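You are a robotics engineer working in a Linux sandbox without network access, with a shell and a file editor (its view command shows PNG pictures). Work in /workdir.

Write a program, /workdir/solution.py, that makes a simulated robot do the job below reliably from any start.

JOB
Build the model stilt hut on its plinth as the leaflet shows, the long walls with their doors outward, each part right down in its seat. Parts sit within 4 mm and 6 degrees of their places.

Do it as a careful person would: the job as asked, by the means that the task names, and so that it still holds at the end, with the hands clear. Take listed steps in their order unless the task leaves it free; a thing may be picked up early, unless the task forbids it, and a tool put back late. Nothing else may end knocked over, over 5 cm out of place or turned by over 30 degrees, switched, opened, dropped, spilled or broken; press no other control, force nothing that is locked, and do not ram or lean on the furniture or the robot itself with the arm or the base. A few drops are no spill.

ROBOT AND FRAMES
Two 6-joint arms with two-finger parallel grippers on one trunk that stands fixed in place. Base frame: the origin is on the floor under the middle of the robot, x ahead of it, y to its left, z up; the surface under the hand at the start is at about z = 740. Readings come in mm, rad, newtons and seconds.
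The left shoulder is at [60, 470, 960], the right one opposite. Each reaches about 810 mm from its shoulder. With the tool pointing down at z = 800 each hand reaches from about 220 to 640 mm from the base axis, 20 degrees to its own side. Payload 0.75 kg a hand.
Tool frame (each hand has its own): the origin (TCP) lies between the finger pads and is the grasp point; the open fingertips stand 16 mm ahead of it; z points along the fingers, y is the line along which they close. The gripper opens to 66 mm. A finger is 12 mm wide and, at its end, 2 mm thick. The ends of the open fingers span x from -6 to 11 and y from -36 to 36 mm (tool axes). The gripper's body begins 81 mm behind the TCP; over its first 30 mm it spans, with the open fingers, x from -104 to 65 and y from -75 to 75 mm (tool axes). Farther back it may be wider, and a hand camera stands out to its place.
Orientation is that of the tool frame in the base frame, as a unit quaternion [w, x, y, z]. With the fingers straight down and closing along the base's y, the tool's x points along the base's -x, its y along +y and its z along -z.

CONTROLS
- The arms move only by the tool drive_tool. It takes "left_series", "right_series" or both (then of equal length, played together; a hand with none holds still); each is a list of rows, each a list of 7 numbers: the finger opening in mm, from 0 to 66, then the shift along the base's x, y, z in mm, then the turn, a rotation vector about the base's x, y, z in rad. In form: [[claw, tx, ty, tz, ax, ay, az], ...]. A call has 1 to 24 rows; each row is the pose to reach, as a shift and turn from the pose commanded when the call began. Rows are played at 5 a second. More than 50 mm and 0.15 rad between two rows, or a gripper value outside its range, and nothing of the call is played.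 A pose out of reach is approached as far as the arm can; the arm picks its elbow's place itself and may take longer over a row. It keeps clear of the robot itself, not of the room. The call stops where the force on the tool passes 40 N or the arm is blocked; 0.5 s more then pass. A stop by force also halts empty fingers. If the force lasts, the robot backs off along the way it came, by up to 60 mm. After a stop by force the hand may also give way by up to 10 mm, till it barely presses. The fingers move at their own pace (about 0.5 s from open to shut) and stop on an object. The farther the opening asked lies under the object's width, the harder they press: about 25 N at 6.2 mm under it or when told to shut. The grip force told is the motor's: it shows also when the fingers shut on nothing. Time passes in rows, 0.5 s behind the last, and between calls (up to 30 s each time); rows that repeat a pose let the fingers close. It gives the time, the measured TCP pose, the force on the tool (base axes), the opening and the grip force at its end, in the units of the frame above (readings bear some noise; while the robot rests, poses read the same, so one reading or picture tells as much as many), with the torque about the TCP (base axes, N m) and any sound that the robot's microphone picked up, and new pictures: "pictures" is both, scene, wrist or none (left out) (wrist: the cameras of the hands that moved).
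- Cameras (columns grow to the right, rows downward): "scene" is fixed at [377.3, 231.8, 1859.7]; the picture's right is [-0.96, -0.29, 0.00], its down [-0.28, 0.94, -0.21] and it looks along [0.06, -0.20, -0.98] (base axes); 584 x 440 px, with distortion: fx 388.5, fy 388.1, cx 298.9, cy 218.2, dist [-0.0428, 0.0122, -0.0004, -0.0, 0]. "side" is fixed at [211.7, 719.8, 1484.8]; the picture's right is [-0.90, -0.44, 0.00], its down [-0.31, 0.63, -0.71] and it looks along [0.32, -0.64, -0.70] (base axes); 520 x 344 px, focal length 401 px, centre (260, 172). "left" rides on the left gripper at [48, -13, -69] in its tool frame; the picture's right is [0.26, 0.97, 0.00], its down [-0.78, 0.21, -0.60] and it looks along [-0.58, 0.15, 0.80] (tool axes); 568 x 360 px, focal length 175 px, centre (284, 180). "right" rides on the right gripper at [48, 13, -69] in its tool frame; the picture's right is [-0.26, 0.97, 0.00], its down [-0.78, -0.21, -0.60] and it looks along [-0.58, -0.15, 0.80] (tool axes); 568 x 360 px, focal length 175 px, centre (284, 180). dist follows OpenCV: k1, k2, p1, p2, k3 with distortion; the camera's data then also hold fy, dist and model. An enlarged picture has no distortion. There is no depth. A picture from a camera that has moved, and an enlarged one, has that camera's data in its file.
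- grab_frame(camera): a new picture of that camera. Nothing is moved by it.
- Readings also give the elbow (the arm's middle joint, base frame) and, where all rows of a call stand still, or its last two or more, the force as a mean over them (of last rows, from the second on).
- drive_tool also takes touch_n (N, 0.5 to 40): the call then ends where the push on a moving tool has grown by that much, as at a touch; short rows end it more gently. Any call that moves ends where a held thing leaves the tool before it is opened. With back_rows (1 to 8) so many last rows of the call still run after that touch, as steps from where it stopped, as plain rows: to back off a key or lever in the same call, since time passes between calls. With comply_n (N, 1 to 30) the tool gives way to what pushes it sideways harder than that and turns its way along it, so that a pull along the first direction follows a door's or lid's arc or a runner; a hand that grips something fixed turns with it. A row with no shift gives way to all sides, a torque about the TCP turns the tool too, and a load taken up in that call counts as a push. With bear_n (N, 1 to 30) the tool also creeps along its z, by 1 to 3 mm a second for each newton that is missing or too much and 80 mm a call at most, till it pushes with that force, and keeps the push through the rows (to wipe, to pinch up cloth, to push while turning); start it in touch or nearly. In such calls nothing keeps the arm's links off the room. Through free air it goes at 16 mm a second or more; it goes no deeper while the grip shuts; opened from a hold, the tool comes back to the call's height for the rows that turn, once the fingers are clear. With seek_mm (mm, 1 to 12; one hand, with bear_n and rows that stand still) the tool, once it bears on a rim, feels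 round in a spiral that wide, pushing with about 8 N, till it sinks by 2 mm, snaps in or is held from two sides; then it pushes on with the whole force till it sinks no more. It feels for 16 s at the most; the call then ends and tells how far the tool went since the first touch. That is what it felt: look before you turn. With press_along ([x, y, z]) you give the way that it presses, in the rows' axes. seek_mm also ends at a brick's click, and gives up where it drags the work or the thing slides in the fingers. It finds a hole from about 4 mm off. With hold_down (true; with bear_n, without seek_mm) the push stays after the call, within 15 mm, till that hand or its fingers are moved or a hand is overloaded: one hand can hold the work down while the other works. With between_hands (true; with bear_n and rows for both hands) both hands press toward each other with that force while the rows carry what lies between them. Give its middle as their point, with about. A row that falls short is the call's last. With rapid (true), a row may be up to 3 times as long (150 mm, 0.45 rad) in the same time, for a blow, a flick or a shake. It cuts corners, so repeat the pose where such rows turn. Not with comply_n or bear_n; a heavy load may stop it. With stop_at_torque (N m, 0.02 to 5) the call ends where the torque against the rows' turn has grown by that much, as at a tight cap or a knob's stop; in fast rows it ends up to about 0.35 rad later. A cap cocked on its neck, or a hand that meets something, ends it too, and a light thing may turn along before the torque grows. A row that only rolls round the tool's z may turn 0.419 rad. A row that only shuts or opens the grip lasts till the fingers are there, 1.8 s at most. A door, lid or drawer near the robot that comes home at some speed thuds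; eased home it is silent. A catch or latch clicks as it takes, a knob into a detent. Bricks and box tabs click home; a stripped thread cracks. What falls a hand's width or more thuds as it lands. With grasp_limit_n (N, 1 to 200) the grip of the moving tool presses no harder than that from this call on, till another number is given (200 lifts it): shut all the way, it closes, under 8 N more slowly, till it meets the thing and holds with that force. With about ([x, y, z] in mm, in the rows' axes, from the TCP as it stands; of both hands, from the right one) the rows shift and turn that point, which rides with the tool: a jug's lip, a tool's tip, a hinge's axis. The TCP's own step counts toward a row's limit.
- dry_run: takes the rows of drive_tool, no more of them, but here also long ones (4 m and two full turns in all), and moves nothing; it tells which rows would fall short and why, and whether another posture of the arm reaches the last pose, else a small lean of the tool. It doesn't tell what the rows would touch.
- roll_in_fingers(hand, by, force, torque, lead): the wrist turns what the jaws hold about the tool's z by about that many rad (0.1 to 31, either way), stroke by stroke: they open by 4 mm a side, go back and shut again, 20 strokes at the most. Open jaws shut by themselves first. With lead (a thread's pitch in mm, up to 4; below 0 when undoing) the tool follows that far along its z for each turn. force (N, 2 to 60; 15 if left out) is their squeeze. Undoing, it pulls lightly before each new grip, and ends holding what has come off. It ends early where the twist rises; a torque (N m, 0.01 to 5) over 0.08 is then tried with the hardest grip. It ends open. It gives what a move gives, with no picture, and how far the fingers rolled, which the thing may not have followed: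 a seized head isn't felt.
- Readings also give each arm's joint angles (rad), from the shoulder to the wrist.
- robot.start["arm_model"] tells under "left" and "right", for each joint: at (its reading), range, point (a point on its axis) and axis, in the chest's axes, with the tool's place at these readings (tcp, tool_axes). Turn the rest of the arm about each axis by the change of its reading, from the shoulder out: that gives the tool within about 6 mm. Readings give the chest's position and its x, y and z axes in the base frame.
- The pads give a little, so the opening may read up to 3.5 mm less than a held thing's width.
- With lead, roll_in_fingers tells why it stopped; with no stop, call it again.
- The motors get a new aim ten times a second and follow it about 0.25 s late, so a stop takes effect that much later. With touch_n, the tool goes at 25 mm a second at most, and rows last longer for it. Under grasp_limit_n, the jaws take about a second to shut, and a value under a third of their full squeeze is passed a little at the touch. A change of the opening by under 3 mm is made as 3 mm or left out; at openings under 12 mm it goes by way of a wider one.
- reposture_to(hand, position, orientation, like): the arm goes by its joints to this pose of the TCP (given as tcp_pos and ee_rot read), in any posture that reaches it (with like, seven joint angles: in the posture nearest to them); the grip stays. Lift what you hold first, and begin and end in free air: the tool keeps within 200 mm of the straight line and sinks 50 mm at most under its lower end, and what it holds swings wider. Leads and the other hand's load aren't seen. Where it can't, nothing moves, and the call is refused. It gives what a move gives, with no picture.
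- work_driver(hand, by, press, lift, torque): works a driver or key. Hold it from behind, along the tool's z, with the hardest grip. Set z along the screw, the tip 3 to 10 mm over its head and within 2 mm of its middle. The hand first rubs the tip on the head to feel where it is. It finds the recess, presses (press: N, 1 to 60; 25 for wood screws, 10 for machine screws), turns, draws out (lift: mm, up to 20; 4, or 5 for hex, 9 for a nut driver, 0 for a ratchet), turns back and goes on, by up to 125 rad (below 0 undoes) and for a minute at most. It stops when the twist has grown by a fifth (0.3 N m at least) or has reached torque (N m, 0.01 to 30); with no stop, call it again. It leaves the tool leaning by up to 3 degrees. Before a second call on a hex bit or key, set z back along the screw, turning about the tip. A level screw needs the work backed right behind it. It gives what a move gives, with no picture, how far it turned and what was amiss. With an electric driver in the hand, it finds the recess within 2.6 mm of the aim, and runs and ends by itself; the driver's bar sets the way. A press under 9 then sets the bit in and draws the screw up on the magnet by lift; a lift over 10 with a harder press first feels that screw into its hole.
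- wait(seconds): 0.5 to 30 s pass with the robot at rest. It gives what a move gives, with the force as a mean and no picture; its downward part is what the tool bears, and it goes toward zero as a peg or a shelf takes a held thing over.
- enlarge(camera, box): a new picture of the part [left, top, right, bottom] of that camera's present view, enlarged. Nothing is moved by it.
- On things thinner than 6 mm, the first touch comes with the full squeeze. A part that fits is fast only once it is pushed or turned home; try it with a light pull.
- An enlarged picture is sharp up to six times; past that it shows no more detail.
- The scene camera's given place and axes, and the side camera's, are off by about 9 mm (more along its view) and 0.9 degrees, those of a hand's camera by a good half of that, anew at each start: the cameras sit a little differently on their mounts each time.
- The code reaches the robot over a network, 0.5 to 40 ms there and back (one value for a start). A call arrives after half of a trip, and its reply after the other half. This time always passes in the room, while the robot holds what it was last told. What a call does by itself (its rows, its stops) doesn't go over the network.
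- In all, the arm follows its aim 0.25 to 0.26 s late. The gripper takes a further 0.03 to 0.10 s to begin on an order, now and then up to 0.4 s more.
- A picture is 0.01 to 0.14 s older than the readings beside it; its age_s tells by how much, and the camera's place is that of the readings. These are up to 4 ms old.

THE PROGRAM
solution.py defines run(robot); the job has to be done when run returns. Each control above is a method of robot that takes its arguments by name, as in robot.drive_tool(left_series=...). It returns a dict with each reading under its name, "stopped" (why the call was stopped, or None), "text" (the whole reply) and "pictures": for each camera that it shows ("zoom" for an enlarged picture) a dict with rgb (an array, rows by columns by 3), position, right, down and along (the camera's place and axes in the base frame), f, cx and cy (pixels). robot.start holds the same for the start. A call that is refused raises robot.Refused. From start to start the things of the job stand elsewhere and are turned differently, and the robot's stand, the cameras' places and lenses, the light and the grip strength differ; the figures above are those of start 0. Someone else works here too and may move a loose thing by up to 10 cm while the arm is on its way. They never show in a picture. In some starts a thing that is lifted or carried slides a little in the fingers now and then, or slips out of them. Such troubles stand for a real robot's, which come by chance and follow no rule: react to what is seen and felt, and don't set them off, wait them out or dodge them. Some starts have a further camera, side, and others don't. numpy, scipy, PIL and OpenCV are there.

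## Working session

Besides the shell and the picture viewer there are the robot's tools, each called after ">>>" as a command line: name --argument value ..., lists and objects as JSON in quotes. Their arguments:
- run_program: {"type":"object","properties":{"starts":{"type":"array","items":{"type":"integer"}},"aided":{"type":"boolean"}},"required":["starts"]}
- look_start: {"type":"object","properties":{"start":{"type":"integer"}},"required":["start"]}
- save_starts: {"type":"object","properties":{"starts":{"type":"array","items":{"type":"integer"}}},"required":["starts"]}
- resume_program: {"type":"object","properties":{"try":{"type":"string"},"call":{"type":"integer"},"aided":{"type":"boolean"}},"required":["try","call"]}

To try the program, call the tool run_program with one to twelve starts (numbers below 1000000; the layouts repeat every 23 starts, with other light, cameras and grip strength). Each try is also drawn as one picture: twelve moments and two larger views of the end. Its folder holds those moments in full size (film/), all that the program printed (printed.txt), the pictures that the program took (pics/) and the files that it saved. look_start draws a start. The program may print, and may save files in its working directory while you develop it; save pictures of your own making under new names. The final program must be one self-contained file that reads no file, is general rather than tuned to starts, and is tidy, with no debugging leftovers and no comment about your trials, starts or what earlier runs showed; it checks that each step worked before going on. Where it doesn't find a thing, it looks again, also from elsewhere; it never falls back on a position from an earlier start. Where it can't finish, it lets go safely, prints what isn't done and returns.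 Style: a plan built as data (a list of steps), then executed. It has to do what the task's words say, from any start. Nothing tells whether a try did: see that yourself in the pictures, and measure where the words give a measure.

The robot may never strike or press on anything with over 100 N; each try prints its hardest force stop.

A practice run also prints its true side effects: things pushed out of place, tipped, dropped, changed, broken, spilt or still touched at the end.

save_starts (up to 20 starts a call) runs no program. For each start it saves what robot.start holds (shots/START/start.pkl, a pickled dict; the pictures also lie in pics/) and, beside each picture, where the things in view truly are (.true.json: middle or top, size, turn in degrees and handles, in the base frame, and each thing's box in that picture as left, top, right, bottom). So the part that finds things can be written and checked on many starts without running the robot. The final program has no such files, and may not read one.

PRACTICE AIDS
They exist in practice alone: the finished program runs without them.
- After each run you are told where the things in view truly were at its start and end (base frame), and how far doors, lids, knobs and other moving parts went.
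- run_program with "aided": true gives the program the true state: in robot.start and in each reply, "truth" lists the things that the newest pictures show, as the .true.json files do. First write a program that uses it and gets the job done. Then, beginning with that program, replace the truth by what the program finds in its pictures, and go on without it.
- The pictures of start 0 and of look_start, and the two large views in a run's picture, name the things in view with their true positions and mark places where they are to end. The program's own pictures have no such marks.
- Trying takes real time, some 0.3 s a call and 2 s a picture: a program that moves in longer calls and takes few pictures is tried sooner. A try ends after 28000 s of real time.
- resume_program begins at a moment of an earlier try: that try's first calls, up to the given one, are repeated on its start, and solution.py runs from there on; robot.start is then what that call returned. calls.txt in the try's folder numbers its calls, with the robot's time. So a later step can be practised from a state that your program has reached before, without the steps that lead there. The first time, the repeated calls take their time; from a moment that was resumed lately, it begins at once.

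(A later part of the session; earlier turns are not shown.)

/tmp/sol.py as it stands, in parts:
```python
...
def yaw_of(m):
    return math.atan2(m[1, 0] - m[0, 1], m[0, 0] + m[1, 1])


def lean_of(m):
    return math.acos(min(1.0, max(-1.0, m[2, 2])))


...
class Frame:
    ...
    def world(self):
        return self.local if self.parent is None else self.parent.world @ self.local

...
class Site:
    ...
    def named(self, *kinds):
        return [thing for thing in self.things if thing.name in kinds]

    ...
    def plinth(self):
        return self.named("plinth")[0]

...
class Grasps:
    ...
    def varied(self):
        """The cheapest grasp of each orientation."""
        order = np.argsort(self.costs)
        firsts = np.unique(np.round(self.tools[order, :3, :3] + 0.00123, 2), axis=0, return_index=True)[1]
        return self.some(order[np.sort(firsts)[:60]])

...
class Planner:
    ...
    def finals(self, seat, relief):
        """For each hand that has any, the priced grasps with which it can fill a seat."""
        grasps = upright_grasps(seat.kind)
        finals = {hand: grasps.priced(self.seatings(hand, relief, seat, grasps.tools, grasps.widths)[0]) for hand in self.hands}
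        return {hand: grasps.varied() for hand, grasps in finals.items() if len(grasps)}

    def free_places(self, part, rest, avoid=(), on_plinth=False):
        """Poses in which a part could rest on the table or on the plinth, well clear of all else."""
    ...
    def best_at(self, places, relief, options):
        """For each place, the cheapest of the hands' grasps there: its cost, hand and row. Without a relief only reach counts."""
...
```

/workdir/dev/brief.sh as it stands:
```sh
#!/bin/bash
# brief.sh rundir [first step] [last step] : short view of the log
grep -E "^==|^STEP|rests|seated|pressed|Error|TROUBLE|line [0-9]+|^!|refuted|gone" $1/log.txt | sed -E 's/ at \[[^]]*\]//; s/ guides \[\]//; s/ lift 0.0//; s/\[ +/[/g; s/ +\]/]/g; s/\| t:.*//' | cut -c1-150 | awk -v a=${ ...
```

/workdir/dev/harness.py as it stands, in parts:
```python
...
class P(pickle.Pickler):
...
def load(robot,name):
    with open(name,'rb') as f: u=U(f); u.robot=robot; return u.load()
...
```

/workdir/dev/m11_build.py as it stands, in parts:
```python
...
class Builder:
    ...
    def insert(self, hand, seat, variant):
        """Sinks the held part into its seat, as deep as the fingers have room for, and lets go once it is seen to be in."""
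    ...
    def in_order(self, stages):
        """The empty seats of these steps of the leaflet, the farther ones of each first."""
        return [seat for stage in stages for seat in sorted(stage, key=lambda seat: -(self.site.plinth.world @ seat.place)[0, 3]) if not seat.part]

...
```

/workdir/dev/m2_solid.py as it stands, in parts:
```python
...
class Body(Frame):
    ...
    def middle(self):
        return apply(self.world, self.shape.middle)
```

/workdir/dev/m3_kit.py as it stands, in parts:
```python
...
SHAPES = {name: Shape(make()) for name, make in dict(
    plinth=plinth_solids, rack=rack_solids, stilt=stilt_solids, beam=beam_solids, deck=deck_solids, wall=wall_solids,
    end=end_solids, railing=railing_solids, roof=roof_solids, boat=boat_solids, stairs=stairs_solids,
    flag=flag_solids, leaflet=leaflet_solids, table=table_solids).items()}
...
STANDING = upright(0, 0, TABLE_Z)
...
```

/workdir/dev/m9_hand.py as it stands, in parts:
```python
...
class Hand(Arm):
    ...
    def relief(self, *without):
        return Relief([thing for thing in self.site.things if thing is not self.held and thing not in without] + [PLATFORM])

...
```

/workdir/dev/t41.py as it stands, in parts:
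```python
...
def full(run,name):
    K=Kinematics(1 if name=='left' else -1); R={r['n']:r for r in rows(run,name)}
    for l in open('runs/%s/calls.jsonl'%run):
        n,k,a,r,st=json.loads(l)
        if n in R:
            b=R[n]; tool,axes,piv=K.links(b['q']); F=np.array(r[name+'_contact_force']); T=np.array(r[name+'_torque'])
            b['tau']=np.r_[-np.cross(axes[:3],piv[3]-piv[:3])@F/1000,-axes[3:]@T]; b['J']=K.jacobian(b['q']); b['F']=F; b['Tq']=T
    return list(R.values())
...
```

```bash
cd /workdir && grep -n "shape" dev/harness.py | head; python3 - <<'E'
import pickle,sys
sys.path.insert(0,'dev')
from m11_build import *
print(SHAPES['railing'].core, MATERIALS)
E
```

```text
8:            if o is v: return 'shape:'+k
[ 0.    0.   27.95] ['table', 'sand', 'water', 'peg', 'dark', 'deck', 'rack', 'wall', 'rib', 'white', 'red', 'blue', 'green', 'pane', 'frame', 'hole', 'black', 'paper', 'shaded']
```

>>> resume_program --try "034_start9" --call 801

```text
start 9: the program ran to its end; ended at 888 s after 76 calls; force stops 0; side effects: none; picture: runs/043_start9/film.png
truly, at the start (base frame, mm): hut plinth middle [578.0, -20.0, 755.0], turned -90.0 degrees; dark stilt middle [398.0, 255.0, 782.0], turned -97.0 degrees; dark stilt middle [393.0, 210.0, 782.0], turned -97.0 degrees; dark stilt middle [387.0, 164.0, 782.0], turned -97.0 degrees; dark stilt middle [381.0, 118.0, 782.0], turned -97.0 degrees; dark beam middle [402.0, -38.0, 754.0], turned -152.0 degrees; deck board middle [698.0, 241.0, 747.0], turned -168.0 degrees; long wall middle [404.0, -246.0, 768.0], turned -74.0 degrees; white end wall middle [673.0, -226.0, 764.0], turned -42.0 degrees; roof half middle [558.0, -402.0, 762.0], turned -144.0 degrees; white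 railing middle [455.0, -320.0, 756.0], turned -3.0 degrees; dark beam middle [523.0, 293.0, 754.0], turned 155.0 degrees; deck board middle [671.0, 400.0, 747.0], turned -35.0 degrees; long wall middle [507.0, -237.0, 768.0], turned -109.0 degrees; white end wall middle [576.0, -269.0, 764.0], turned -144.0 degrees; roof half middle [673.0, -363.0, 762.0], turned -5.0 degrees
truly, at the end (base frame, mm): hut plinth middle [539.0, -24.0, 755.0], turned -94.0 degrees; dark stilt middle [527.0, 24.0, 784.0], turned -16.0 degrees; dark stilt middle [522.0, -60.0, 784.0], turned -170.0 degrees; deck board middle [595.0, -23.0, 833.0], turned 86.0 degrees; long wall middle [593.0, -22.0, 862.0], turned 86.0 degrees; white end wall middle [563.0, -62.0, 858.0], turned -94.0 degrees; roof half middle [558.0, -402.0, 762.0], turned -144.0 degrees; white railing middle [572.0, 58.0, 850.0], turned 86.0 degrees; deck board middle [538.0, -19.0, 833.0], turned -94.0 degrees; long wall middle [540.0, -19.0, 862.0], turned -94.0 degrees; white end wall middle [569.0, 22.0, 858.0], turned -94.0 degrees; roof half middle [673.0, -363.0, 762.0], turned -5.0 degrees; white railing middle [412.0, -485.0, 756.0], turned 166.0 degrees; white flag pole middle [434.0, 417.0, 796.0], turned -128.0 degrees; wooden stair middle [493.0, 163.0, 774.0], turned -11.0 degrees; blue boat middle [491.0, -470.0, 752.0], turned -45.0 degrees
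```

```bash
cd /workdir && cut -c1-200 runs/043_start9/log.txt | grep -v "alone\|each" | head -80
```

```text
STEP 18 13_(railing) call 801
== RELAY railing right cost 7.58 tilt 0.0 at [ 0.   2.  17.2]  t 806.3
  #1 look t6
  look railing [  0.94 232.56] vote 0.0 all [  0.89 357.08] bias [ 0.63 -0.09  0.42  0.06 -0.09  0.02] sd [0.79 0.91 0.05 0.05 0.05 0.22]
  hover 0.57 8.69
  hover 0.89 4.13
  hover 1.35 0.33
  #2 look t8
  look railing [  0.95 246.24] vote 0.0 all [  0.86 310.2 ] bias [ 0.94  0.16  0.28  0.13 -0.09  0.02] sd [0.71 0.78 0.05 0.05 0.05 0.21]
  hover 0.71 14.73
  hover 0.91 6.05
  hover 1.69 1.87
  hover 1.7 -0.28
  hover 1.25 -0.66
  lower 3.34 [ 1.43 -0.07  4.05] [ 0.55  0.72 -0.06] [1.7 0.1 2.7] None
  lower 0.34 [-1.57 -0.23 -0.91] [0.67 1.55 0.02] [-6.9 -1.7  2.6] None
  gripped 14.9 16.0 [ 0.04  0.76  0.65 -0.02 -0.01 -0.  ]
  #3 look t17
  look railing [  0.94 192.84] vote 0.0 all [  0.84 373.88] bias [-0.12 -0.27  2.56  0.88 -0.08 -0.06] sd [0.11 0.43 0.34 0.65 0.2  0.18]
  in hand [-0.24  0.09  0.21  0.34  0.75 -0.24]
  hover 0.85 2.9
  hover 1.63 -1.03
  #4 look t19
  look railing [  0.94 192.84] vote 0.0 all [  0.91 328.6 ] bias [-0.53 -1.04  3.53  1.14 -0.15  0.01] sd [0.08 0.32 0.27 0.51 0.15 0.14]
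  in hand [-0.26  0.1   0.26  0.42  0.77 -0.21]
  hover 2.3 1.04
  lower 0.24 [0.72 1.39 2.22] [0.39 0.27 0.26] [2.3 3.9 3.1] None
  lower -1.5 [-0.24  0.7  -0.57] [0.15 0.43 0.21] [-0.5 -2.4  4. ] None
  lower -3.0 [-0.47  0.02 -2.29] [-0.    0.55  0.18] [-4.6 -5.7  3.2] None
  rests -2.29
  #5 look t24
  look railing [  0.96 239.4 ] vote 0.0 all [  0.86 512.88] bias [-0.4   0.18  4.16  1.47 -0.04 -0.13] sd [0.74 0.86 0.72 0.8  0.3  0.22]
== left railing left cost 3.31 tilt 23.0 at [ 0.   33.47 41.06]  t 844.5
  #6 look t31
  look railing [  0.95 200.16] vote 0.0 all [  0.81 295.32] bias [ 0.04 -0.15  1.22  0.26  0.04  0.19] sd [0.76 0.85 0.06 0.05 0.05 0.25]
  hover 0.24 3.8
  hover 2.6 2.47
  hover 0.55 -0.88
  #7 look t33
  look railing [  0.94 204.12] vote 0.0 all [  0.82 273.44] bias [-0.29 -0.35  1.82  0.42 -0.07  0.26] sd [0.69 0.74 0.06 0.05 0.05 0.25]
  hover 1.82 0.92
  hover 1.72 0.7
  hover 0.84 0.04
  lower 4.04 [-0.66 -0.11  4.42] [-0.02  0.1  -0.04] [-3.7  4.6  3.8] None
  lower 1.04 [-0.37 -0.05  1.21] [0.02 0.15 0.13] [-2.2  4.4  4.3] None
  lower -0.46 [ 0.31  0.34 -0.49] [ 0.13 -0.11  0.04] [-2.7  5.4  3.1] None
  gripped 10.8 11.7 [-0.29 -0.19  0.38  0.   -0.   -0.  ]
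  #8 look t49
  look railing [  0.93 377.  ] vote 0.96 all [   0.89 1033.56] bias [ 0.42 -0.26  0.21  0.02 -0.08 -0.09] sd [0.08 0.86 0.56 0.92 0.22 0.14]
  in hand [ 0.11 -0.2   1.   -0.44 -0.26  0.15]
  hover 0.75 -1.09
  #9 look t52
  look railing [  0.9  390.12] vote 0.96 all [   0.89 1073.32] bias [ 0.39 -0.31  0.34  0.04 -0.12 -0.09] sd [0.06 0.75 0.44 0.76 0.17 0.11]
  in hand [ 0.17 -0.13  1.39 -0.39 -0.2   0.16]
  hover 0.76 1.76
  hover 0.75 -0.96
  lower 1.79 [-0.68  1.14 -2.94] [ 0.08 -0.06 -0.41] [ 10.7 -11.3   1.8] None
  peck [0. 0.] [1.09 0.75 1.22] 1.18
  #10 look t60
  look railing [  0.92 408.  ] vote 0.96 all [   0.88 1047.36] bias [ 0.48 -0.03  0.21  0.24 -0.21 -0.03] sd [0.07 0.75 0.44 0.74 0.17 0.11]
  in hand [-0.08 -0.33  2.06 -0.74  0.4   0.17]
  rests 1.18 seen [[0.5, 0.5, 1.8], [0.1, 0.5, 2.2]] lift 0.0
  lower -0.19 [-0.12  0.09  0.47] [-0.39 -0.34 -0.34] [-14.1  13.9  -0.2] None
  #11 look t70
  look railing [  0.91 507.8 ] vote 0.96 all [   0.89 1070.56] bias [ 0.34 -0.09  0.3   0.09 -0.13 -0.06] sd [0.2  0.5  0.6  0.74 0.25 0.17]
  seated 0.91 [ 0.42 -0.11  0.77 -0.07 -1.02 -0.36]
```

```bash
cd /workdir && echo '{}' > dev/cfg.json
```

```text
(no output)
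```

>>> run_program --starts '[46,47]'

```text
start 46: the program ran to its end; ended at 2400 s after 1439 calls; force stops 0; side effects: hut deck1 on the floor; picture: runs/044_start46/film.png
truly, at the start (base frame, mm): hut plinth middle [528.0, 5.0, 755.0], turned -97.0 degrees; dark stilt middle [375.0, 269.0, 782.0], turned -91.0 degrees; dark stilt middle [375.0, 223.0, 782.0], turned -91.0 degrees; dark stilt middle [374.0, 177.0, 782.0], turned -91.0 degrees; dark stilt middle [373.0, 131.0, 782.0], turned -91.0 degrees; dark beam middle [488.0, 177.0, 754.0], turned -97.0 degrees; deck board middle [517.0, 262.0, 747.0], turned -4.0 degrees; long wall middle [375.0, -175.0, 768.0], turned 78.0 degrees; white end wall middle [498.0, -164.0, 764.0], turned -135.0 degrees; roof half middle [602.0, -194.0, 762.0], turned -87.0 degrees; white railing middle [689.0, -417.0, 756.0], turned 160.0 degrees; dark beam middle [360.0, -13.0, 754.0], turned 170.0 degrees; deck board middle [592.0, 412.0, 747.0], turned 15.0 degrees; long wall middle [428.0, -211.0, 768.0], turned -101.0 degrees; white end wall middle [607.0, -291.0, 764.0], turned 130.0 degrees; roof half middle [708.0, -296.0, 762.0], turned 72.0 degrees
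truly, at the end (base frame, mm): hut plinth middle [528.0, 5.0, 755.0], turned -97.0 degrees; dark stilt middle [602.0, 43.0, 784.0], turned -22.0 degrees; dark stilt middle [519.0, 53.0, 784.0], turned -2.0 degrees; dark stilt middle [509.0, -30.0, 785.0], turned -22.0 degrees; dark stilt middle [592.0, -40.0, 785.0], turned -111.0 degrees; dark beam middle [550.0, -35.0, 827.0], turned -96.0 degrees; deck board middle [410.0, -195.0, 28.0], turned -38.0 degrees; long wall middle [461.0, -323.0, 768.0], turned 90.0 degrees; white end wall middle [498.0, -164.0, 764.0], turned -135.0 degrees; roof half middle [602.0, -194.0, 762.0], turned -87.0 degrees; white railing middle [689.0, -417.0, 756.0], turned 160.0 degrees; dark beam middle [561.0, 48.0, 826.0], turned -97.0 degrees; deck board middle [311.0, -8.0, 747.0], turned -73.0 degrees; long wall middle [428.0, -211.0, 768.0], turned -101.0 degrees; white end wall middle [607.0, -291.0, 764.0], turned 130.0 degrees; roof half middle [708.0, -296.0, 762.0], turned 72.0 degrees
seat part 7 (deck): the deck has slipped out of the fingers
seat part 7 (deck): there is no room to take the deck this way
seat part 7 (deck): no part can be brought to the place of the back deck board
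seat part 7 (deck): no part can be brought to the place of the back deck board
seat part 7 (deck): no part can be brought to the place of the back deck board
seat part 7 (deck): no part can be brought to the place of the back deck board
seat part 7 (deck): no part can be brought to the place of the back deck board
seat part 7 (deck): no part can be brought to the place of the back deck board
seat part 7 (deck): no part can be brought to the place of the back deck board
gave up seat part 7 (deck)

start 47: the program ran to its end; ended at 1243 s after 1186 calls; force stops 0; side effects: none; picture: runs/044_start47/film.png
truly, at the start (base frame, mm): hut plinth middle [474.0, -74.0, 755.0], turned 84.0 degrees; dark stilt middle [354.0, 222.0, 782.0], turned -85.0 degrees; dark stilt middle [358.0, 176.0, 782.0], turned -85.0 degrees; dark stilt middle [362.0, 130.0, 782.0], turned -85.0 degrees; dark stilt middle [367.0, 84.0, 782.0], turned -85.0 degrees; dark beam middle [546.0, 82.0, 754.0], turned -81.0 degrees; deck board middle [595.0, 226.0, 747.0], turned -12.0 degrees; long wall middle [369.0, -323.0, 768.0], turned -83.0 degrees; white end wall middle [469.0, -247.0, 764.0], turned 37.0 degrees; roof half middle [563.0, -248.0, 762.0], turned -100.0 degrees; white railing middle [509.0, -507.0, 756.0], turned 44.0 degrees; dark beam middle [504.0, 139.0, 754.0], turned -90.0 degrees; deck board middle [526.0, 335.0, 747.0], turned 0.0 degrees; long wall middle [424.0, -301.0, 768.0], turned -89.0 degrees; white end wall middle [534.0, -327.0, 764.0], turned -136.0 degrees; roof half middle [671.0, -361.0, 762.0], turned -177.0 degrees
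truly, at the end (base frame, mm): hut plinth middle [436.0, -80.0, 755.0], turned 89.0 degrees; dark stilt middle [367.0, -41.0, 784.0], turned 150.0 degrees; dark stilt middle [365.0, -125.0, 784.0], turned 175.0 degrees; dark stilt middle [449.0, -127.0, 784.0], turned -168.0 degrees; dark stilt middle [451.0, -43.0, 784.0], turned -136.0 degrees; dark beam middle [408.0, -126.0, 826.0], turned -91.0 degrees; deck board middle [380.0, -83.0, 833.0], turned -91.0 degrees; long wall middle [382.0, -83.0, 862.0], turned -91.0 degrees; white end wall middle [410.0, -41.0, 858.0], turned -91.0 degrees; roof half middle [409.0, -55.0, 906.0], turned -91.0 degrees; white railing middle [411.0, -5.0, 850.0], turned 88.0 degrees; dark beam middle [409.0, -42.0, 826.0], turned -91.0 degrees; deck board middle [437.0, -85.0, 833.0], turned -91.0 degrees; long wall middle [436.0, -84.0, 862.0], turned 89.0 degrees; white end wall middle [408.0, -125.0, 858.0], turned -91.0 degrees; roof half middle [409.0, -112.0, 906.0], turned -91.0 degrees
```

```bash
cd /workdir; bash dev/brief.sh runs/044_start46 3 | cut -c1-1500; bash dev/brief.sh runs/044_start47 3 | cut -c1-700
```

```text
3 c47 |== examine railing [703.6 -407.99 740.] | refuted |== examine end [515.51 -152.58 740.] |== search left ((480, 260, 960), 0, 0, 0) |== search left ((480, 260, 960), -90, 0, 0) |== search left ((400, 330, 960), 90, 0, 0) |== search left ((330, 230, 1000), -40, 0, 180) |== search left ((470, 60, 1000), -60, 25, 90) |== search right ((480, 260, 960), 0, 0, 0) |== search right ((480, 260, 960), -90, 0, 0) |== examine railing [304.07 61.99 795.] | refuted |== search right ((400, 330, 960), 90, 0, 0) |== search right ((330, 230, 1000), -40, 0, 180) |== search right ((470, 60, 1000), -60, 25, 90)
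4 c143
5 c143 |== ready back deck board 8.06 inf 5.38 |== ready stairs 9.18 1.94 2.46 |== RELAY stairs left cost 1.94 tilt 23.0 t 367.8 | rests 0.5 |== ready back deck board 8.09 7.17 5.01
6 c178 |== back left stilt left cost 2.14 tilt 40.0 t 400.4 | rests -0.43 seen [[-1.3, -0.1, -0.2]] | seated 0.9 [-0.41 -0.31 -0.33 -0.17 -0.51 -0.05]
7 c230 |== back right stilt right cost 2.4 tilt 32.0 t 464.9 | rests -0.85 seen [[2.0, -1.0, -0.1]] | seated 0.9 [0.54 -0.12 -0.94 0.25 0.45 -0.04]
8 c276 |== front left stilt left cost 1.09 tilt 23.0 t 509.1 | rests 19.73 seen [[-2.1, 0.8, 19.4]] | rests 3.53 seen [[-1.4, 0.8, 3.6]] | seated 0.93 [-0.26 -0.11 -0.12 -0.15 -0.29 -0.]
9 c386 |== front right stilt left cost 1.69 tilt 32.0 t 594.7 | rests -0.36 seen [[-1.4, 0.3, -0.7]] | seated 0.93 [-0.3 -0.08 -0.2 -0.08 -0.34 -0.01]
10 c429 |== left beam left cost 1.61 tilt 32.0 t 632.4 | rests 0.37 seen [[0.3, 1.4, 0.3], [0.8, 1.4, 0.5]] | seated 0.94 [0.18 0.41 -0.16 -0.02 -0.09 -0.02]
11 c477 |== right beam left cost 3.52 tilt 40.0 t 683.6 | rests 0.77 seen [[0.1, 0.0, 0.6], [-0.7, 0.0, 1.0]] | seated 0.84 [0.51 -0.37 -0.28 0.18 -0.33 0.82]
12 c520 |== RELAY deck left cost 8.07 tilt 0.0 t 722.8 | rests 0.31 |== back deck board right cost 3.81 tilt 51.0 t 761.3 |! call 574 drive_tool 'stopped in row 12 (right hand): the held thing left the tool; the commanded pose is now the measured one' | right joints allow  |TROUBLE the deck has slipped out of the fingers |== examine railing [703.7 -407.85 740.] |== search left ((480, 260, 960), 0, 0, 0) |== search left ((480, 260, 960), -90, 0, 0) |== examine deck [489.33 -515.43 778.39] | refuted |== search left ((400, 330, 960), 90, 0, 0) |== search left ((330, 230, 1000), -40, 0, 180) |== search left ((470, 60, 1000), -60, 25, 90) |== search right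 ((480, 260, 960), 0, 0, 0) |== search right ((480, 260, 960), -90, 0, 0) |== search right ((400, 330, 960), 90, 0, 0) |== search right ((330, 230, 1000), -40, 0, 180) |== search right ((470, 60, 1000), -60, 25, 90) |== RELAY deck left cost 8.23 tilt 12.0 t 909.5 | rests 0.12 |== back deck board right cost 3.85 tilt 51.0 t 951.6 |TROUBLE there is no room to take the deck this way |== examine railing [703.31 -407.98 740.] |== search left ((480, 260, 960), 0, 0, 0) |== search left ((480, 260, 960), -90, 0, 0) |== examine deck [404.13 -600.79 755.19] | refuted |== search left ((400, 330, 960), 90, 0, 0) |== search left ((330, 230, 1000), -40, 0, 180) |== search left ((470, 60, 1000), -60, 25, 90) |== search right ((480, 260, 960), 0, 0, 0) |== search right ((480, 260, 960), -90, 0, 0) |== search right ((400, 330, 960), 90, 0, 0) |== 

3 c46 |== examine end [455.44 -269.93 740.]
4 c59 |== HAUL right cost 2.65 tilt 23.0 [39.9 -70.6 24.1] [-42. 0. 0.] [459.22 -96.96 740.] 84.18
5 c98 |== ready boat 10.93 7.63 1.62 |== RELAY boat right cost 1.62 tilt 12.0 t 128.6 | rests -0.4 |== RELAY boat left cost 4.3 tilt 23.0 t 172.4 | rests 1.4 |== ready stairs 15.46 12.22 inf |== RELAY stairs right cost 12.22 tilt 57.0 LEANED t 217.9 | rests -0.75
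6 c212 |== front right stilt right cost 1.29 tilt 23.0 t 253.4 | rests -0.11 seen [[0.7, -0.5, -0.2]] | seated 0.93 [0.18 0. -0.47 0.26 -0.09 0.01]
7 c258 |== front left stilt right cost 1.71 tilt 32.0 t 302.2 | rests -0.46 seen [[0.8, -0.6, -0.4]] | seated 0.94 [-0.13 -0.33 -0.38 0.33 -0.29 0.01]
8 c308 |== back right stilt left cost 0.92 tilt 12.0 t 353.6 | rests -0.7 seen [[1.3, -0.7, 0.2]] | seated 0.92 [0.1 -0.21 -0.32 0.57 0.04 0.03]
9 c361 |== back left stilt left cost 1.59 tilt 32.0 t 401.4 | rests -0.21 seen [[0.6, -1.5, -0.2]] | seated 0.92 [0.01 -0.21 -0.23 0.18 0.24 0.01]
10 c412 |== right beam left cost 1.48 tilt 23.0 t 447.5 | rests 2.01 seen [[-1.2, -0.6, 2.4], [-0.4, -0.6, 1.9]] | seated 0.98 [0.27 0.38 -0.16 -0.28 0.62 0.58]
11 c453 |== RELAY beam left cost 5.9 tilt 23.0 t 484.8 | rests 0.43 |== left beam right cost 1.2 tilt 23.0 t 523.6 | rests -0.24 seen [[0.3, -2.0, -0.4], [1.2, -2.0, -0.3]] | seated 0.94 [-0.74 0.15 -0.4 -0.31 0.48 -0.12]
12 c535 |== front deck board left cost 3.16 tilt 40.0 t 565.2 | rests -0.02 seen [[-0.3, 0.3, 0.3], [-0.3, -0.3, -0.2]] | seated 0.91 [-0.17 -0.08 -0.07 -0.04 0.43 -0.43]
13 c579 |== back deck board left cost 3.73 tilt 23.0 t 611.3 | rests 7.51 seen [[-0.6, -0.3, 7.6], [-0.6, -0.5, 7.9]] lift 7.85 | seated 0.78 [0.7 0.68 1.41 0.22 -0.76 0.08]
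14 c619 |== front long wall right cost 0.41 tilt 12.0 t 655.3 | rests 0.18 seen [[0.8, -0.3, 1.1], [0.8, -0.4, 1.4]] | seated 0.83 [-0.48 -0.06 1.04 -0.52 -0.43 -0.06]
15 c663 |== back long wall right cost 0.38 tilt 0.0 t 698.4 | rests 0.17 seen [[-0.4, 0.1, -1.4], [-0.4, -0.1, -0.4]] | seated 0.8 [-0.07 -0.21 -0.29 -0.01 0.54 -0.22]
16 c704 |== right end wall right cost 0.88 tilt 12.0 t 734.8 | rests -0.64 seen [[-0.0, 0.5, -0.1], [-0.2, 0.5, -0.1]] | seated 0.93 [-0.18 0.14 0.39 0.02 -0.45 0.26]
17 c761 |== left end wall right cost 0.71 tilt 0.0 t 790.2 | rests 0.8 seen [[-0.1, -0.8, 0.5], [0.2, -0.8, 0.2]] | seated 0.91 [0.37 -0.2 0.66 -0.11 -0.76 -0.34]
18 c817 |== right railing right cost 1.78 tilt 12.0 t 841.9 | rests 1.77 seen [[-0.1, 0.4, 1.6], [0.1, 0.4, 2.0]] | seated 0.81 [-0.22 0.12 0.64 0.01 -0.69 -0.33]
19 c860 |== left railing right cost 1.23 tilt 0.0 t 883.8 | rests 4.36 seen [[-0.0, -0.3, 4.2], [0.1, -0.3, 4.5]] | seated 0.89 [0.11 -0.05 0.1 0.16 1.02 -0.21]
20 c899 |== right roof half right cost 0.56 tilt 12.0 t 920.2 | rests 0.57 seen [[0.1, -0.0, 1.7], [-0.3, -0.1, 0.2]] | seated 0.75 [0.23 0.41 0.28 -0.31 0.09 0.15]
21 c943 |== left roof half right cost 1.76 tilt 23.0 t 959.8 | rests 0.8 seen [[0.2, 0.1, 0.6], [2.0, 0.0, 0.5]] | seated 0.92 [0.19 0.05 -0.3 -0.45 0.09 0.25]
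22 c986 |== boat left cost 3.17 tilt 51.0 t 1004.5 | rests 0.33 seen [[-1.8, -0.2, 0.5]] lift 0.65 | seated 0.68 [-0.37 -0.15 0.71 0. 1.17 1.32]
23 c1027 |== stairs right cost 3.32 tilt 12.0 t 1046.6 | rests 0.88 seen [[-0.0, -0.0, 0.8]] | seated 0.82 [-0.14 0.46 0.1 0.29 -0.53 0.]
24 c1072 |== RELAY flag left cost 5.07 tilt 23.0 t 1093.3 | rests -0.31 |== flagpole right cost 1.12 tilt 23.0 t 1135.1 | rests -1.84 seen [[0.9, -0.6, -1.8]] | seated 0.86 [-0.46 0.2 -0.25 -0.19 -0.3 -0.33]
25 c1156
26 c1156 |== inspect left railing | seated 0.87 [0.5 0.25 -0.42 0.58 -0.38 0.] |== inspect right railing | seated 0.8 [0.11 -0.42 0.72 -0.41 -0.87 -0.04] |== inspect left roof half | seated 0.76 [0.3 0.01 0.55 -0.16 1. 0.17] |== inspect right roof half | seated 0.94 [-0.03 0.49 0.92 -0.16 -0.32 0.55] |== inspect boat | seated 0.82 [-0.66 -0.45 -0.05 -0.49 -0.52 0.6] |== inspect stairs | seated 0.84 [-0.11 0.41 -0.45 -0.14 0.12 0.23] |== inspect flagpole | seated 0.88 [-0.34 0.2 -0.25 -0.41 -0.49 -0.34]
27 c1183
```

```bash
cd /workdir && awk '/^STEP 12/{p=1} p' runs/044_start46/log.txt | cut -c1-220 | grep -v "alone\|each" | head -70; ls runs/044_start46 runs/044_start46/film; sed -n 565,580p runs/044_start46/calls.txt | cut -c1-200
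```

```text
STEP 12 art_7_(deck) call 520
== RELAY deck left cost 8.07 tilt 0.0 at [ 2.   0.  17.2]  t 722.8
  #85 look t810
  look deck [  0.96 402.36] vote 0.97 all [  0.79 210.52] bias [ 0.22  0.02  0.06  0.05 -0.16 -0.02] sd [0.97 0.75 0.05 0.05 0.05 0.27]
  hover 0.12 11.11
  hover 0.91 5.1
  hover 1.32 0.63
  #86 look t812
  look deck [  0.95 425.32] vote 0.97 all [  0.74 163.68] bias [ 0.23  0.11 -0.12  0.07 -0.02 -0.05] sd [0.82 0.7  0.05 0.05 0.05 0.26]
  hover 3.17 3.1
  hover 1.03 0.68
  lower 4.68 [ 0.55 -0.63  5.85] [-0.04  0.02  0.13] [ 0.1 -0.3  3.1] None
  lower 1.68 [ 0.97 -0.56  3.04] [ 0.   -0.1   0.05] [ 2.1 -0.6  3.1] None
  lower -0.0 [ 2.02 -1.2   2.87] [-0.16 -0.45  0.03] [ 3.3 -1.1  2.7] None
  lower -1.5 [ 1.89 -0.91  0.89] [-0.14 -0.4   0.05] [ 2.1 -0.4  3.6] None
  lower -3.0 [ 1.51 -0.71 -0.77] [-0.08 -0.3   0.04] [-0.4 -0.5  3.5] None
  gripped 54.9 56.3 [-1.43 -0.57  1.03 -0.   -0.01  0.  ]
  #87 look t821
  look deck [  0.95 364.04] vote 0.89 all [  0.78 406.48] bias [ 0.7   0.01  0.35 -0.06  0.06 -0.05] sd [0.15 0.07 0.2  0.45 0.19 0.1 ]
  in hand [ 0.17  0.09  0.04 -0.15 -0.12 -0.06]
  hover 1.46 3.48
  hover 3.6 3.42
  hover 1.35 -1.82
  #88 look t824
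  look deck [  0.96 364.96] vote 0.9 all [  0.78 352.92] bias [ 0.52  0.31  0.39 -0.09  0.03 -0.17] sd [0.11 0.05 0.15 0.37 0.15 0.07]
  in hand [ 0.15  0.1   0.09 -0.14 -0.06 -0.08]
  hover 1.75 -0.6
  lower -1.4 [-0.38  0.07  0.08] [ 0.01  0.51 -0.2 ] [-5.6 10.5  7.3] None
  lower -2.9 [-0.09 -0.31  0.08] [-0.1   0.47 -0.18] [-5.5  7.4 10.4] None
  lower -4.4 [ 0.03 -0.42  0.02] [-0.12  0.43 -0.2 ] [-7.1 11.9 11.8] None
  lower -5.9 [ 0.12 -0.61  0.31] [-0.15  0.41 -0.2 ] [-7.2 11.6 13.5] None
  rests 0.31
  #89 look t830
  look deck [  0.96 363.2 ] vote 0.97 all [  0.86 439.44] bias [ 0.66  0.02  0.3  -0.1  -0.05 -0.  ] sd [0.76 0.71 0.05 0.05 0.05 0.21]
== back deck board right cost 3.81 tilt 51.0 at [26.16  0.   16.98]  t 761.3
  #90 look t835
  look deck [  0.96 315.96] vote 0.99 all [  0.86 229.76] bias [-0.26 -0.32 -0.07 -0.16 -0.    0.1 ] sd [0.95 0.83 0.05 0.05 0.05 0.26]
  hover 1.27 3.16
  hover 1.8 1.6
  hover 0.91 0.07
  #91 look t838
  look deck [  0.96 320.04] vote 0.98 all [  0.85 197.16] bias [-0.14 -0.59  0.04 -0.17 -0.01  0.11] sd [0.81 0.71 0.05 0.05 0.05 0.25]
  hover 0.8 6.21
  hover 0.78 3.5
  hover 0.27 -1.05
  lower 2.95 [-0.21 -1.39  1.14] [ 0.38  0.26 -0.12] [-2.8 -3.5  4.5] None
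  lower -0.0 [-0.28 -1.31 -0.1 ] [ 0.44  0.3  -0.23] [-3.6 -6.7  6.6] None
  gripped 54.9 56.3 [ 0.5  -0.38 -0.45  0.   -0.02  0.01]
! call 574 drive_tool 'stopped in row 12 (right hand): the held thing left the tool; the commanded pose is now the measured one' | right joints allow a turn about the tool's z of: [4.712, -1.222] / heard: thud / stopped 
TROUBLE the deck has slipped out of the fingers
  plinth 1.77 [ 0.36  0.93  0.   -0.   -0.   -0.2 ]
deck []
railing [(np.float64(1.16), 776, -204, 772, 180), (np.float64(0.99), 704, -408, 740, 0), (np.float64(0.84), 702, -407, 772, 180)]
  #92 review t863
== examine railing [ 703.7  -407.85  740.  ]
  #93 look t871
  look railing [  0.81 236.84] vote -0.21 all [  0.96 112.24] bias [-0.07  0.07  0.02 -0.08  0.1   0.08] sd [1.07 1.07 0.05 0.05 0.05 0.31]
== search left ((480, 260, 960), 0, 0, 0)
  #94 room t877
room 0 0.84 [ 0.06 -0.19 -0.13 -0.06 -0.12  0.11]
deck []
  #95 review t879
== search left ((480, 260, 960), -90, 0, 0)
  #96 room t882
room 0 0.85 [ 0.34 -1.38 -0.93 -0.18 -0.01  0.1 ]
deck [(np.float64(1.1), 489, -515, 778, 164), (np.float64(1.09), 492, -590, 755, 164), (np.float64(1.02), 388, -589, 755, 164)]
  #97 review t890
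== examine deck [ 489.33 -515.43  778.39]
  #98 look t899
  look deck [  0.02 404.08] vote -0.99 all [ 0.9  85.92] bias [0. 0. 0. 0. 0. 0.] sd [3.18 1.03 0.3  0.05 0.38 1.31]
runs/044_start46:
calls.jsonl
calls.txt
ck00.pkl
ck01.pkl
ck02.pkl
ck03.pkl
ck04.pkl
ck05.pkl
ck06.pkl
ck07.pkl
ck08.pkl
ck09.pkl
ck10.pkl
ck11.pkl
ck12.pkl
film
film.png
fits
log.txt
pics
printed.txt
solution.py

runs/044_start46/film:
00_0s.png
01_50s.png
02_114s.png
03_258s.png
04_436s.png
05_674s.png
06_922s.png
07_1422s.png
08_1637s.png
09_1853s.png
10_2210s.png
11_2400s.png
565 768.6 s grab_frame
566 768.6 s enlarge
567 769.6 s drive_tool
568 770.3 s drive_tool
569 771.1 s drive_tool
570 771.8 s drive_tool
571 772.5 s drive_tool
572 773.7 s drive_tool
573 775.0 s drive_tool
574 778.5 s drive_tool
575 779.2 s drive_tool
576 779.9 s drive_tool
577 784.3 s drive_tool
578 784.3 s grab_frame
579 784.4 s enlarge
580 784.4 s enlarge
```

View /workdir/runs/044_start46/film.png

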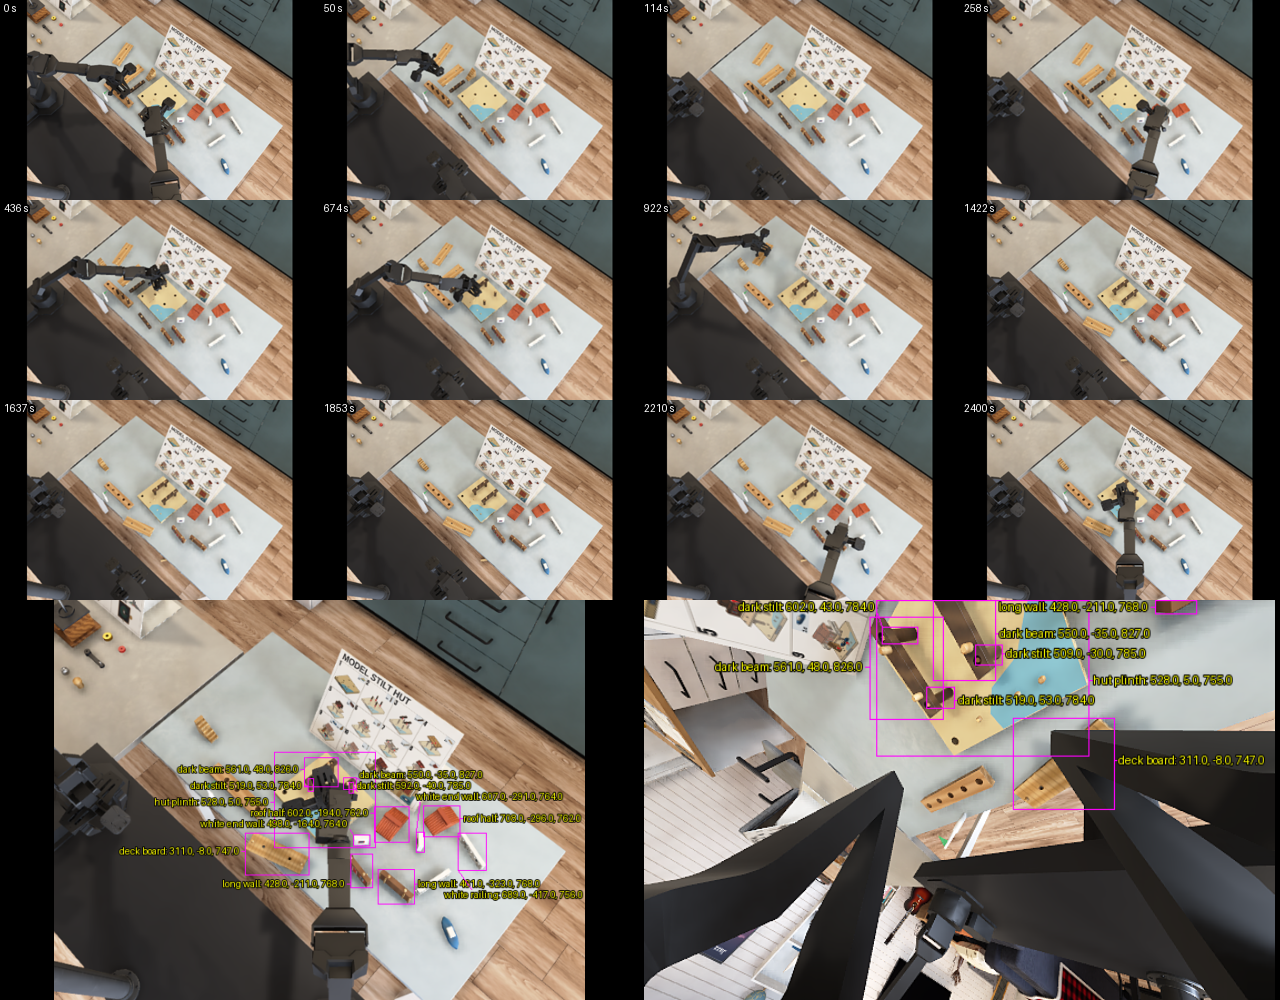

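```bash
cd /workdir && cat > dev/t42.py <<'E'
"rows of one call as tool positions"
import sys,json; sys.path.insert(0,'/workdir/dev')
from m6_arm import *
np.set_printoptions(suppress=True,precision=1,linewidth=220)
for l in open('runs/%s/calls.jsonl'%sys.argv[1]):
    n,k,a,r,st=json.loads(l)
    if str(n) in sys.argv[2:]:
        for name in ('left','right'):
            if name+'_series' in a:
                c=np.array(st[name]['command'])
                for i,row in enumerate(a[name+'_series']):
                    R=rot(row[4:])@c[:3,:3]; print(n,name,i+1,row[0],c[:3,3]+row[1:4],R[:,2].round(2).tolist(),R[:,1].round(2).tolist())
                print(r['t'],r['stopped'],r[name+'_tcp_pos'],r[name+'_grip_width'],r[name+'_finger_force'],r[name+'_contact_force'])
E
python3 dev/t42.py 044_start46 572 573 574; grep -n "railing" runs/044_start46/log.txt | head -12 | cut -c1-220; grep -h "vote" runs/044*/log.txt | awk '{for(i=1;i<=NF;i++) if($i=="vote") print $2,$(i+1)}' | sort -k1,1 -k2,2n | awk '{a[$1]=a[$1]" "$2} END{for(k in a) print k, substr(a[k],1,150)}'
```

```text
572 right 1 0.0 [326.8  19.4 762. ] [-0.24, 0.75, -0.61] [-0.96, -0.29, 0.02]
572 right 2 0.0 [326.8  19.4 762. ] [-0.24, 0.75, -0.61] [-0.96, -0.29, 0.02]
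773.7 None [323.9, 16.2, 757.1] 54.9 32.7 [-5.9, -6.8, 6.8]
573 right 1 0.0 [327.3  21.1 778.4] [-0.24, 0.76, -0.61] [-0.96, -0.29, 0.01]
573 right 2 0.0 [327.2  21.  783.4] [-0.24, 0.76, -0.61] [-0.96, -0.29, 0.01]
573 right 3 0.0 [327.1  20.9 788.5] [-0.24, 0.76, -0.61] [-0.96, -0.29, 0.01]
573 right 4 0.0 [327.   20.8 793.5] [-0.24, 0.76, -0.61] [-0.96, -0.29, 0.01]
775.0 None [323.1, 15.9, 773.0] 54.9 32.6 [6.0, 8.1, -8.5]
574 right 1 0.0 [326.   20.2 802.6] [-0.24, 0.75, -0.61] [-0.96, -0.3, 0.02]
574 right 2 0.0 [325.8  19.9 816. ] [-0.24, 0.75, -0.61] [-0.96, -0.3, 0.02]
574 right 3 0.0 [325.6  19.7 829.4] [-0.24, 0.75, -0.61] [-0.96, -0.3, 0.02]
574 right 4 0.0 [325.3  19.4 842.8] [-0.24, 0.75, -0.61] [-0.96, -0.3, 0.02]
574 right 5 0.0 [325.1  19.2 856.3] [-0.24, 0.75, -0.61] [-0.96, -0.3, 0.02]
574 right 6 0.0 [328.2  22.5 875. ] [-0.24, 0.76, -0.6] [-0.96, -0.3, 0.0]
574 right 7 0.0 [327.9  22.1 888.5] [-0.24, 0.76, -0.6] [-0.96, -0.3, 0.0]
574 right 8 0.0 [327.5  21.8 902. ] [-0.24, 0.76, -0.6] [-0.96, -0.3, 0.0]
574 right 9 0.0 [327.2  21.4 915.5] [-0.24, 0.76, -0.6] [-0.96, -0.29, 0.0]
574 right 10 0.0 [327.2  21.4 915.5] [-0.24, 0.76, -0.6] [-0.96, -0.29, 0.0]
574 right 11 0.0 [339.9  22.7 903.7] [-0.23, 0.76, -0.61] [-0.96, -0.28, 0.02]
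574 right 12 0.0 [365.1  26.8 905.1] [-0.21, 0.77, -0.61] [-0.97, -0.24, 0.02]
574 right 13 0.0 [402.6  29.9 906.7] [-0.17, 0.78, -0.61] [-0.98, -0.19, 0.02]
574 right 14 0.0 [439.6  29.2 907.7] [-0.12, 0.79, -0.61] [-0.99, -0.14, 0.02]
574 right 15 0.0 [475.7  24.8 908.1] [-0.08, 0.79, -0.6] [-1.0, -0.08, 0.02]
574 right 16 0.0 [510.6  16.9 908. ] [-0.03, 0.8, -0.6] [-1.0, -0.02, 0.02]
574 right 17 0.0 [543.9   5.6 907.4] [0.02, 0.8, -0.6] [-1.0, 0.04, 0.02]
574 right 18 0.0 [575.5  -9.  906.5] [0.07, 0.79, -0.61] [-0.99, 0.1, 0.02]
574 right 19 0.0 [595.4 -20.5 905.8] [0.11, 0.79, -0.61] [-0.99, 0.14, 0.01]
574 right 20 0.0 [605.  -26.7 905.4] [0.12, 0.79, -0.61] [-0.99, 0.17, 0.01]
574 right 21 0.0 [605.  -26.7 905.4] [0.12, 0.79, -0.61] [-0.99, 0.17, 0.01]
574 right 22 0.0 [607.3 -25.3 897.8] [0.13, 0.79, -0.6] [-0.99, 0.17, 0.01]
574 right 23 0.0 [608.  -24.9 888.7] [0.13, 0.79, -0.6] [-0.99, 0.17, 0.01]
574 right 24 0.0 [608.  -24.9 888.7] [0.13, 0.79, -0.6] [-0.99, 0.17, 0.01]
778.5 stopped in row 12 (right hand): the held thing left the tool; the commanded pose is now the measured one [339.0, 20.1, 894.7] 0.0 23.5 [-2.1, -1.4, 0.0]
12:railing [(np.float64(1.46), 562, -380, 740, 0), (np.float64(1.09), 547, -375, 740, 0), (np.float64(1.01), 706, -407, 740, 0), (np.float64(0.25), 650, -269, 740, 0)]
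13:railing [(np.float64(1.01), 706, -407, 740, 0), (np.float64(0.33), 657, -266, 740, 0), (np.float64(0.15), 508, -119, 740, 0)]
46:== examine railing [ 703.6  -407.99  740.  ]
51:  look railing [  0.82 264.28] vote -0.5 all [  0.94 151.52] bias [-0.15 -0.15 -0.22 -0.12  0.04  0.07] sd [1.06 1.05 0.05 0.05 0.05 0.31]
59:railing [(np.float64(1.17), 776, -204, 772, 180), (np.float64(1.16), 776, -204, 772, 180), (np.float64(0.84), 702, -407, 772, 180)]
64:railing [(np.float64(0.41), 512, 235, 772, 180), (np.float64(0.4), 512, 235, 772, 180), (np.float64(0.38), 548, 150, 772, 180)]
69:railing [(np.float64(0.79), 388, -540, 749, 95), (np.float64(0.78), 388, -540, 749, 95), (np.float64(0.74), 555, -542, 749, 95)]
74:railing [(np.float64(0.58), 301, 391, 795, 90), (np.float64(0.54), 299, 393, 795, 90), (np.float64(0.51), 294, 397, 795, 90)]
79:railing [(np.float64(0.29), 297, 11, 795, 90), (np.float64(0.26), 291, -16, 795, 90), (np.float64(0.26), 291, 328, 795, 90)]
84:railing [(np.float64(0.71), 779, -268, 740, 0), (np.float64(0.7), 776, -262, 772, 180), (np.float64(0.69), 776, -262, 772, 180)]
89:railing [(np.float64(0.49), 703, -407, 772, 180), (np.float64(0.46), 703, -407, 772, 180), (np.float64(0.36), 507, -611, 772, 180)]
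94:railing [(np.float64(0.97), 304, 62, 795, 90), (np.float64(0.97), 304, 62, 795, 90), (np.float64(0.96), 291, 84, 795, 90)]
end  -0.31 -0.29 -0.23 -0.21 -0.12 0.0 0.89 0.89 0.9 0.91 0.91 0.93 0.93 0.93
flag  0.0 0.0 0.21 0.48 0.57 0.63 0.64 0.65 0.68 0.85 0.89 0.9
stilt  -0.06 -0.06 0.0 0.0 0.0 0.0 0.0 0.0 0.0 0.0 0.0 0.0 0.0 0.0 0.0 0.0 0.0 0.0 0.0 0.0 0.0 0.0 0.0 0.0 0.0 0.06 0.06 0.12 0.15 0.21 0.21 0.22 0.26 0.35 
beam  0.38 0.49 0.53 0.6 0.6 0.62 0.63 0.63 0.63 0.66 0.67 0.67 0.69 0.71 0.71 0.72 0.72 0.77 0.83 0.83 0.84 0.85 0.88 0.88 0.89 0.91 0.91 0.92 0.93
plinth  0.96 0.96
stairs  0.32 0.52 0.73 0.79 0.86 0.92 0.93 0.93 0.94 0.95 0.95 0.95 0.95 0.96 0.96 0.97 0.97
deck  -0.99 -0.99 -0.99 -0.99 -0.99 -0.98 -0.97 -0.21 -0.2 0.13 0.16 0.19 0.79 0.82 0.85 0.89 0.9 0.95 0.96 0.97 0.97 0.97 0.97 0.97 0.98 0.98 0.98 0.98 0.
wall  -0.07 0.63 0.7 0.77 0.78 0.85 0.87 0.88 0.9 0.9 0.91 0.91 0.92 0.94 0.95 0.96 0.97
boat  -0.42 -0.32 -0.26 -0.25 -0.2 -0.16 0.18 0.76 0.78 0.79 0.82 0.84 0.85 0.86 0.86 0.87 0.89
roof  0.91 0.92 0.93 0.97 0.97 0.97 0.98 0.98 0.98 0.98 0.98 0.98 0.98 0.98
railing  -0.53 -0.52 -0.5 -0.46 -0.42 -0.4 -0.35 -0.21 -0.17 0.0 0.0 0.0 0.52 0.62 0.96 0.96 0.96 0.96 0.96 0.97 0.97 0.97 0.97 0.98
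```

```bash
cd /workdir && grep -l "slipped" runs/*/log.txt | tr '\n' ' '; echo; for f in $(grep -l "slipped" runs/*/log.txt); do echo $f; grep -B30 "slipped" $f | grep -E "^==|^! call|slipped" | cut -c1-140; done | head -70; sed -n 1,12p dev/t28.py
```

```text
runs/021_start16/log.txt runs/031_start7/log.txt runs/032_start4/log.txt runs/044_start46/log.txt 
runs/021_start16/log.txt
    raise Trouble(f"the {part.name} has slipped")
m9_hand.Trouble: the wall has slipped
runs/031_start7/log.txt
== beam left touch [  0.  -38.    5.2] tilt 0.0 w 17.9 cost 1.34
    raise Trouble(f"the {part.name} has slipped")
m9_hand.Trouble: the beam has slipped
runs/032_start4/log.txt
! call 1309 drive_tool 'stopped in row 6 (left hand): the held thing left the tool; the commanded pose is now the measured one' | t: 1232.4 
TROUBLE the roof has slipped out of the fingers
runs/044_start46/log.txt
== back deck board right cost 3.81 tilt 51.0 at [26.16  0.   16.98]  t 761.3
! call 574 drive_tool 'stopped in row 12 (right hand): the held thing left the tool; the commanded pose is now the measured one' | right joi
TROUBLE the deck has slipped out of the fingers
"offline: plan all carries on a layout"
import sys; sys.path.insert(0,'/workdir/dev')
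from t22 import *
from m11_build import *
import m11_build
TRUE=[(528,5,0),(474,-74,0),(572,59,0),(469,-38,0),(522,50,0),(531,44,0),(541,-27,0),(492,90,0),(542,-121,0),(577,-20,0),(546,-51,0),(507,-75,0),(540,-84,0),(548,-25,0),(478,-70,0),(485,-102,0),(419,25,0),(477,76,0),(458,73,0),(546,-133,0),(484,24,0),(577,30,0),(581,-11,0)]
def world(n):
    s,shot=load(n); b=Builder(s.robot); s=b.site; tab,cam,th=pickle.load(open('v/lay%d.pkl'%n,'rb')); s.table.local=tab; s.things=[Body(k,SHAPES[k],m) for k,m in th]
    x,y,yaw=TRUE[n-23]; P=s.plinth.world; D=upright(x,y,740,yaw_of(P))@inverse(P)
    for t in s.things+[s.table]: t.local=D@t.local
    for t in s.named('stilt'): t.attach(s.named('rack')[0])
    for k in KIT:
```

```bash
cd /workdir && cat > dev/t43.py <<'E'
"load a checkpoint offline"
import sys,time; sys.path.insert(0,'/workdir/dev')
from m11_build import *
import harness,tracing; tracing.quiet[0]=True
class Dummy:
    class Refused(Exception): pass
def ck(run,step): return harness.load(Dummy(),'/workdir/runs/%s/ck%02d.pkl'%(run,step))[0]
def top(b,name,extra=()):
    k=1.0; im=np.full((760,1400,3),255,np.uint8); P=lambda p:np.c_[700-p[:,1],900-p[:,0]].astype(np.int32)
    for t in [b.site.table]+sorted(b.site.things,key=lambda t:t.middle[2])+list(extra):
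        h=cv2.convexHull(P(t.corners)); c=PALETTE[t.shape.solids[0].material][::-1].tolist()
        if t in extra: cv2.polylines(im,[h],True,(255,0,255),1)
        else: cv2.fillConvexPoly(im,h,c); cv2.polylines(im,[h],True,(0,0,0),1)
    cv2.imwrite('/workdir/v/'+name,im)
if __name__=='__main__':
    b=ck('044_start46',12); p=b.planner; s=b.site
    print(s.table.world[:3,3],yaw_of(s.table.world)/DEG,s.plinth.world[:3,3])
    seat=b.in_order(b.stages)[0]; part=s.named('deck')[0]; relief=b.hands[0].relief(part)
    fin=p.finals(seat,relief)
    for h,g in fin.items(): print(h.name,g.costs,[round(lean_of(-t)/DEG) for t in g.tools])
    pl=p.free_places(part,STANDING); print(len(pl))
    takes={h:g.varied() for h,g in p.takes(part,STANDING,relief,False).items()}
    a=p.best_at(pl,relief,takes)[0]; c=p.best_at(pl,relief,fin)[0]; ok=np.isfinite(a+c); print(np.isfinite(a).sum(),np.isfinite(c).sum(),ok.sum(),np.sort((a+c)[ok])[:20])
    top(b,'a.png',[Body('deck',part.shape,m) for m in pl[ok][:40]])
E
python3 dev/t43.py
```

```text
[604.21  -8.36 740.  ] -0.7778360032580351 [546.89  17.11 740.04]
right [2.95 2.95 3.32 3.32 3.38 3.38 3.71 3.71 4.78 4.78 5.21 5.21] [51, 51, 46, 46, 40, 40, 40, 40, 32, 32, 32, 32]
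1460
611 660 26 [5.23 5.24 5.26 5.44 5.48 5.54 5.63 6.24 6.37 6.47 6.52 6.65 6.78 6.79 7.06 7.11 7.29 7.41 7.52 7.57]
```

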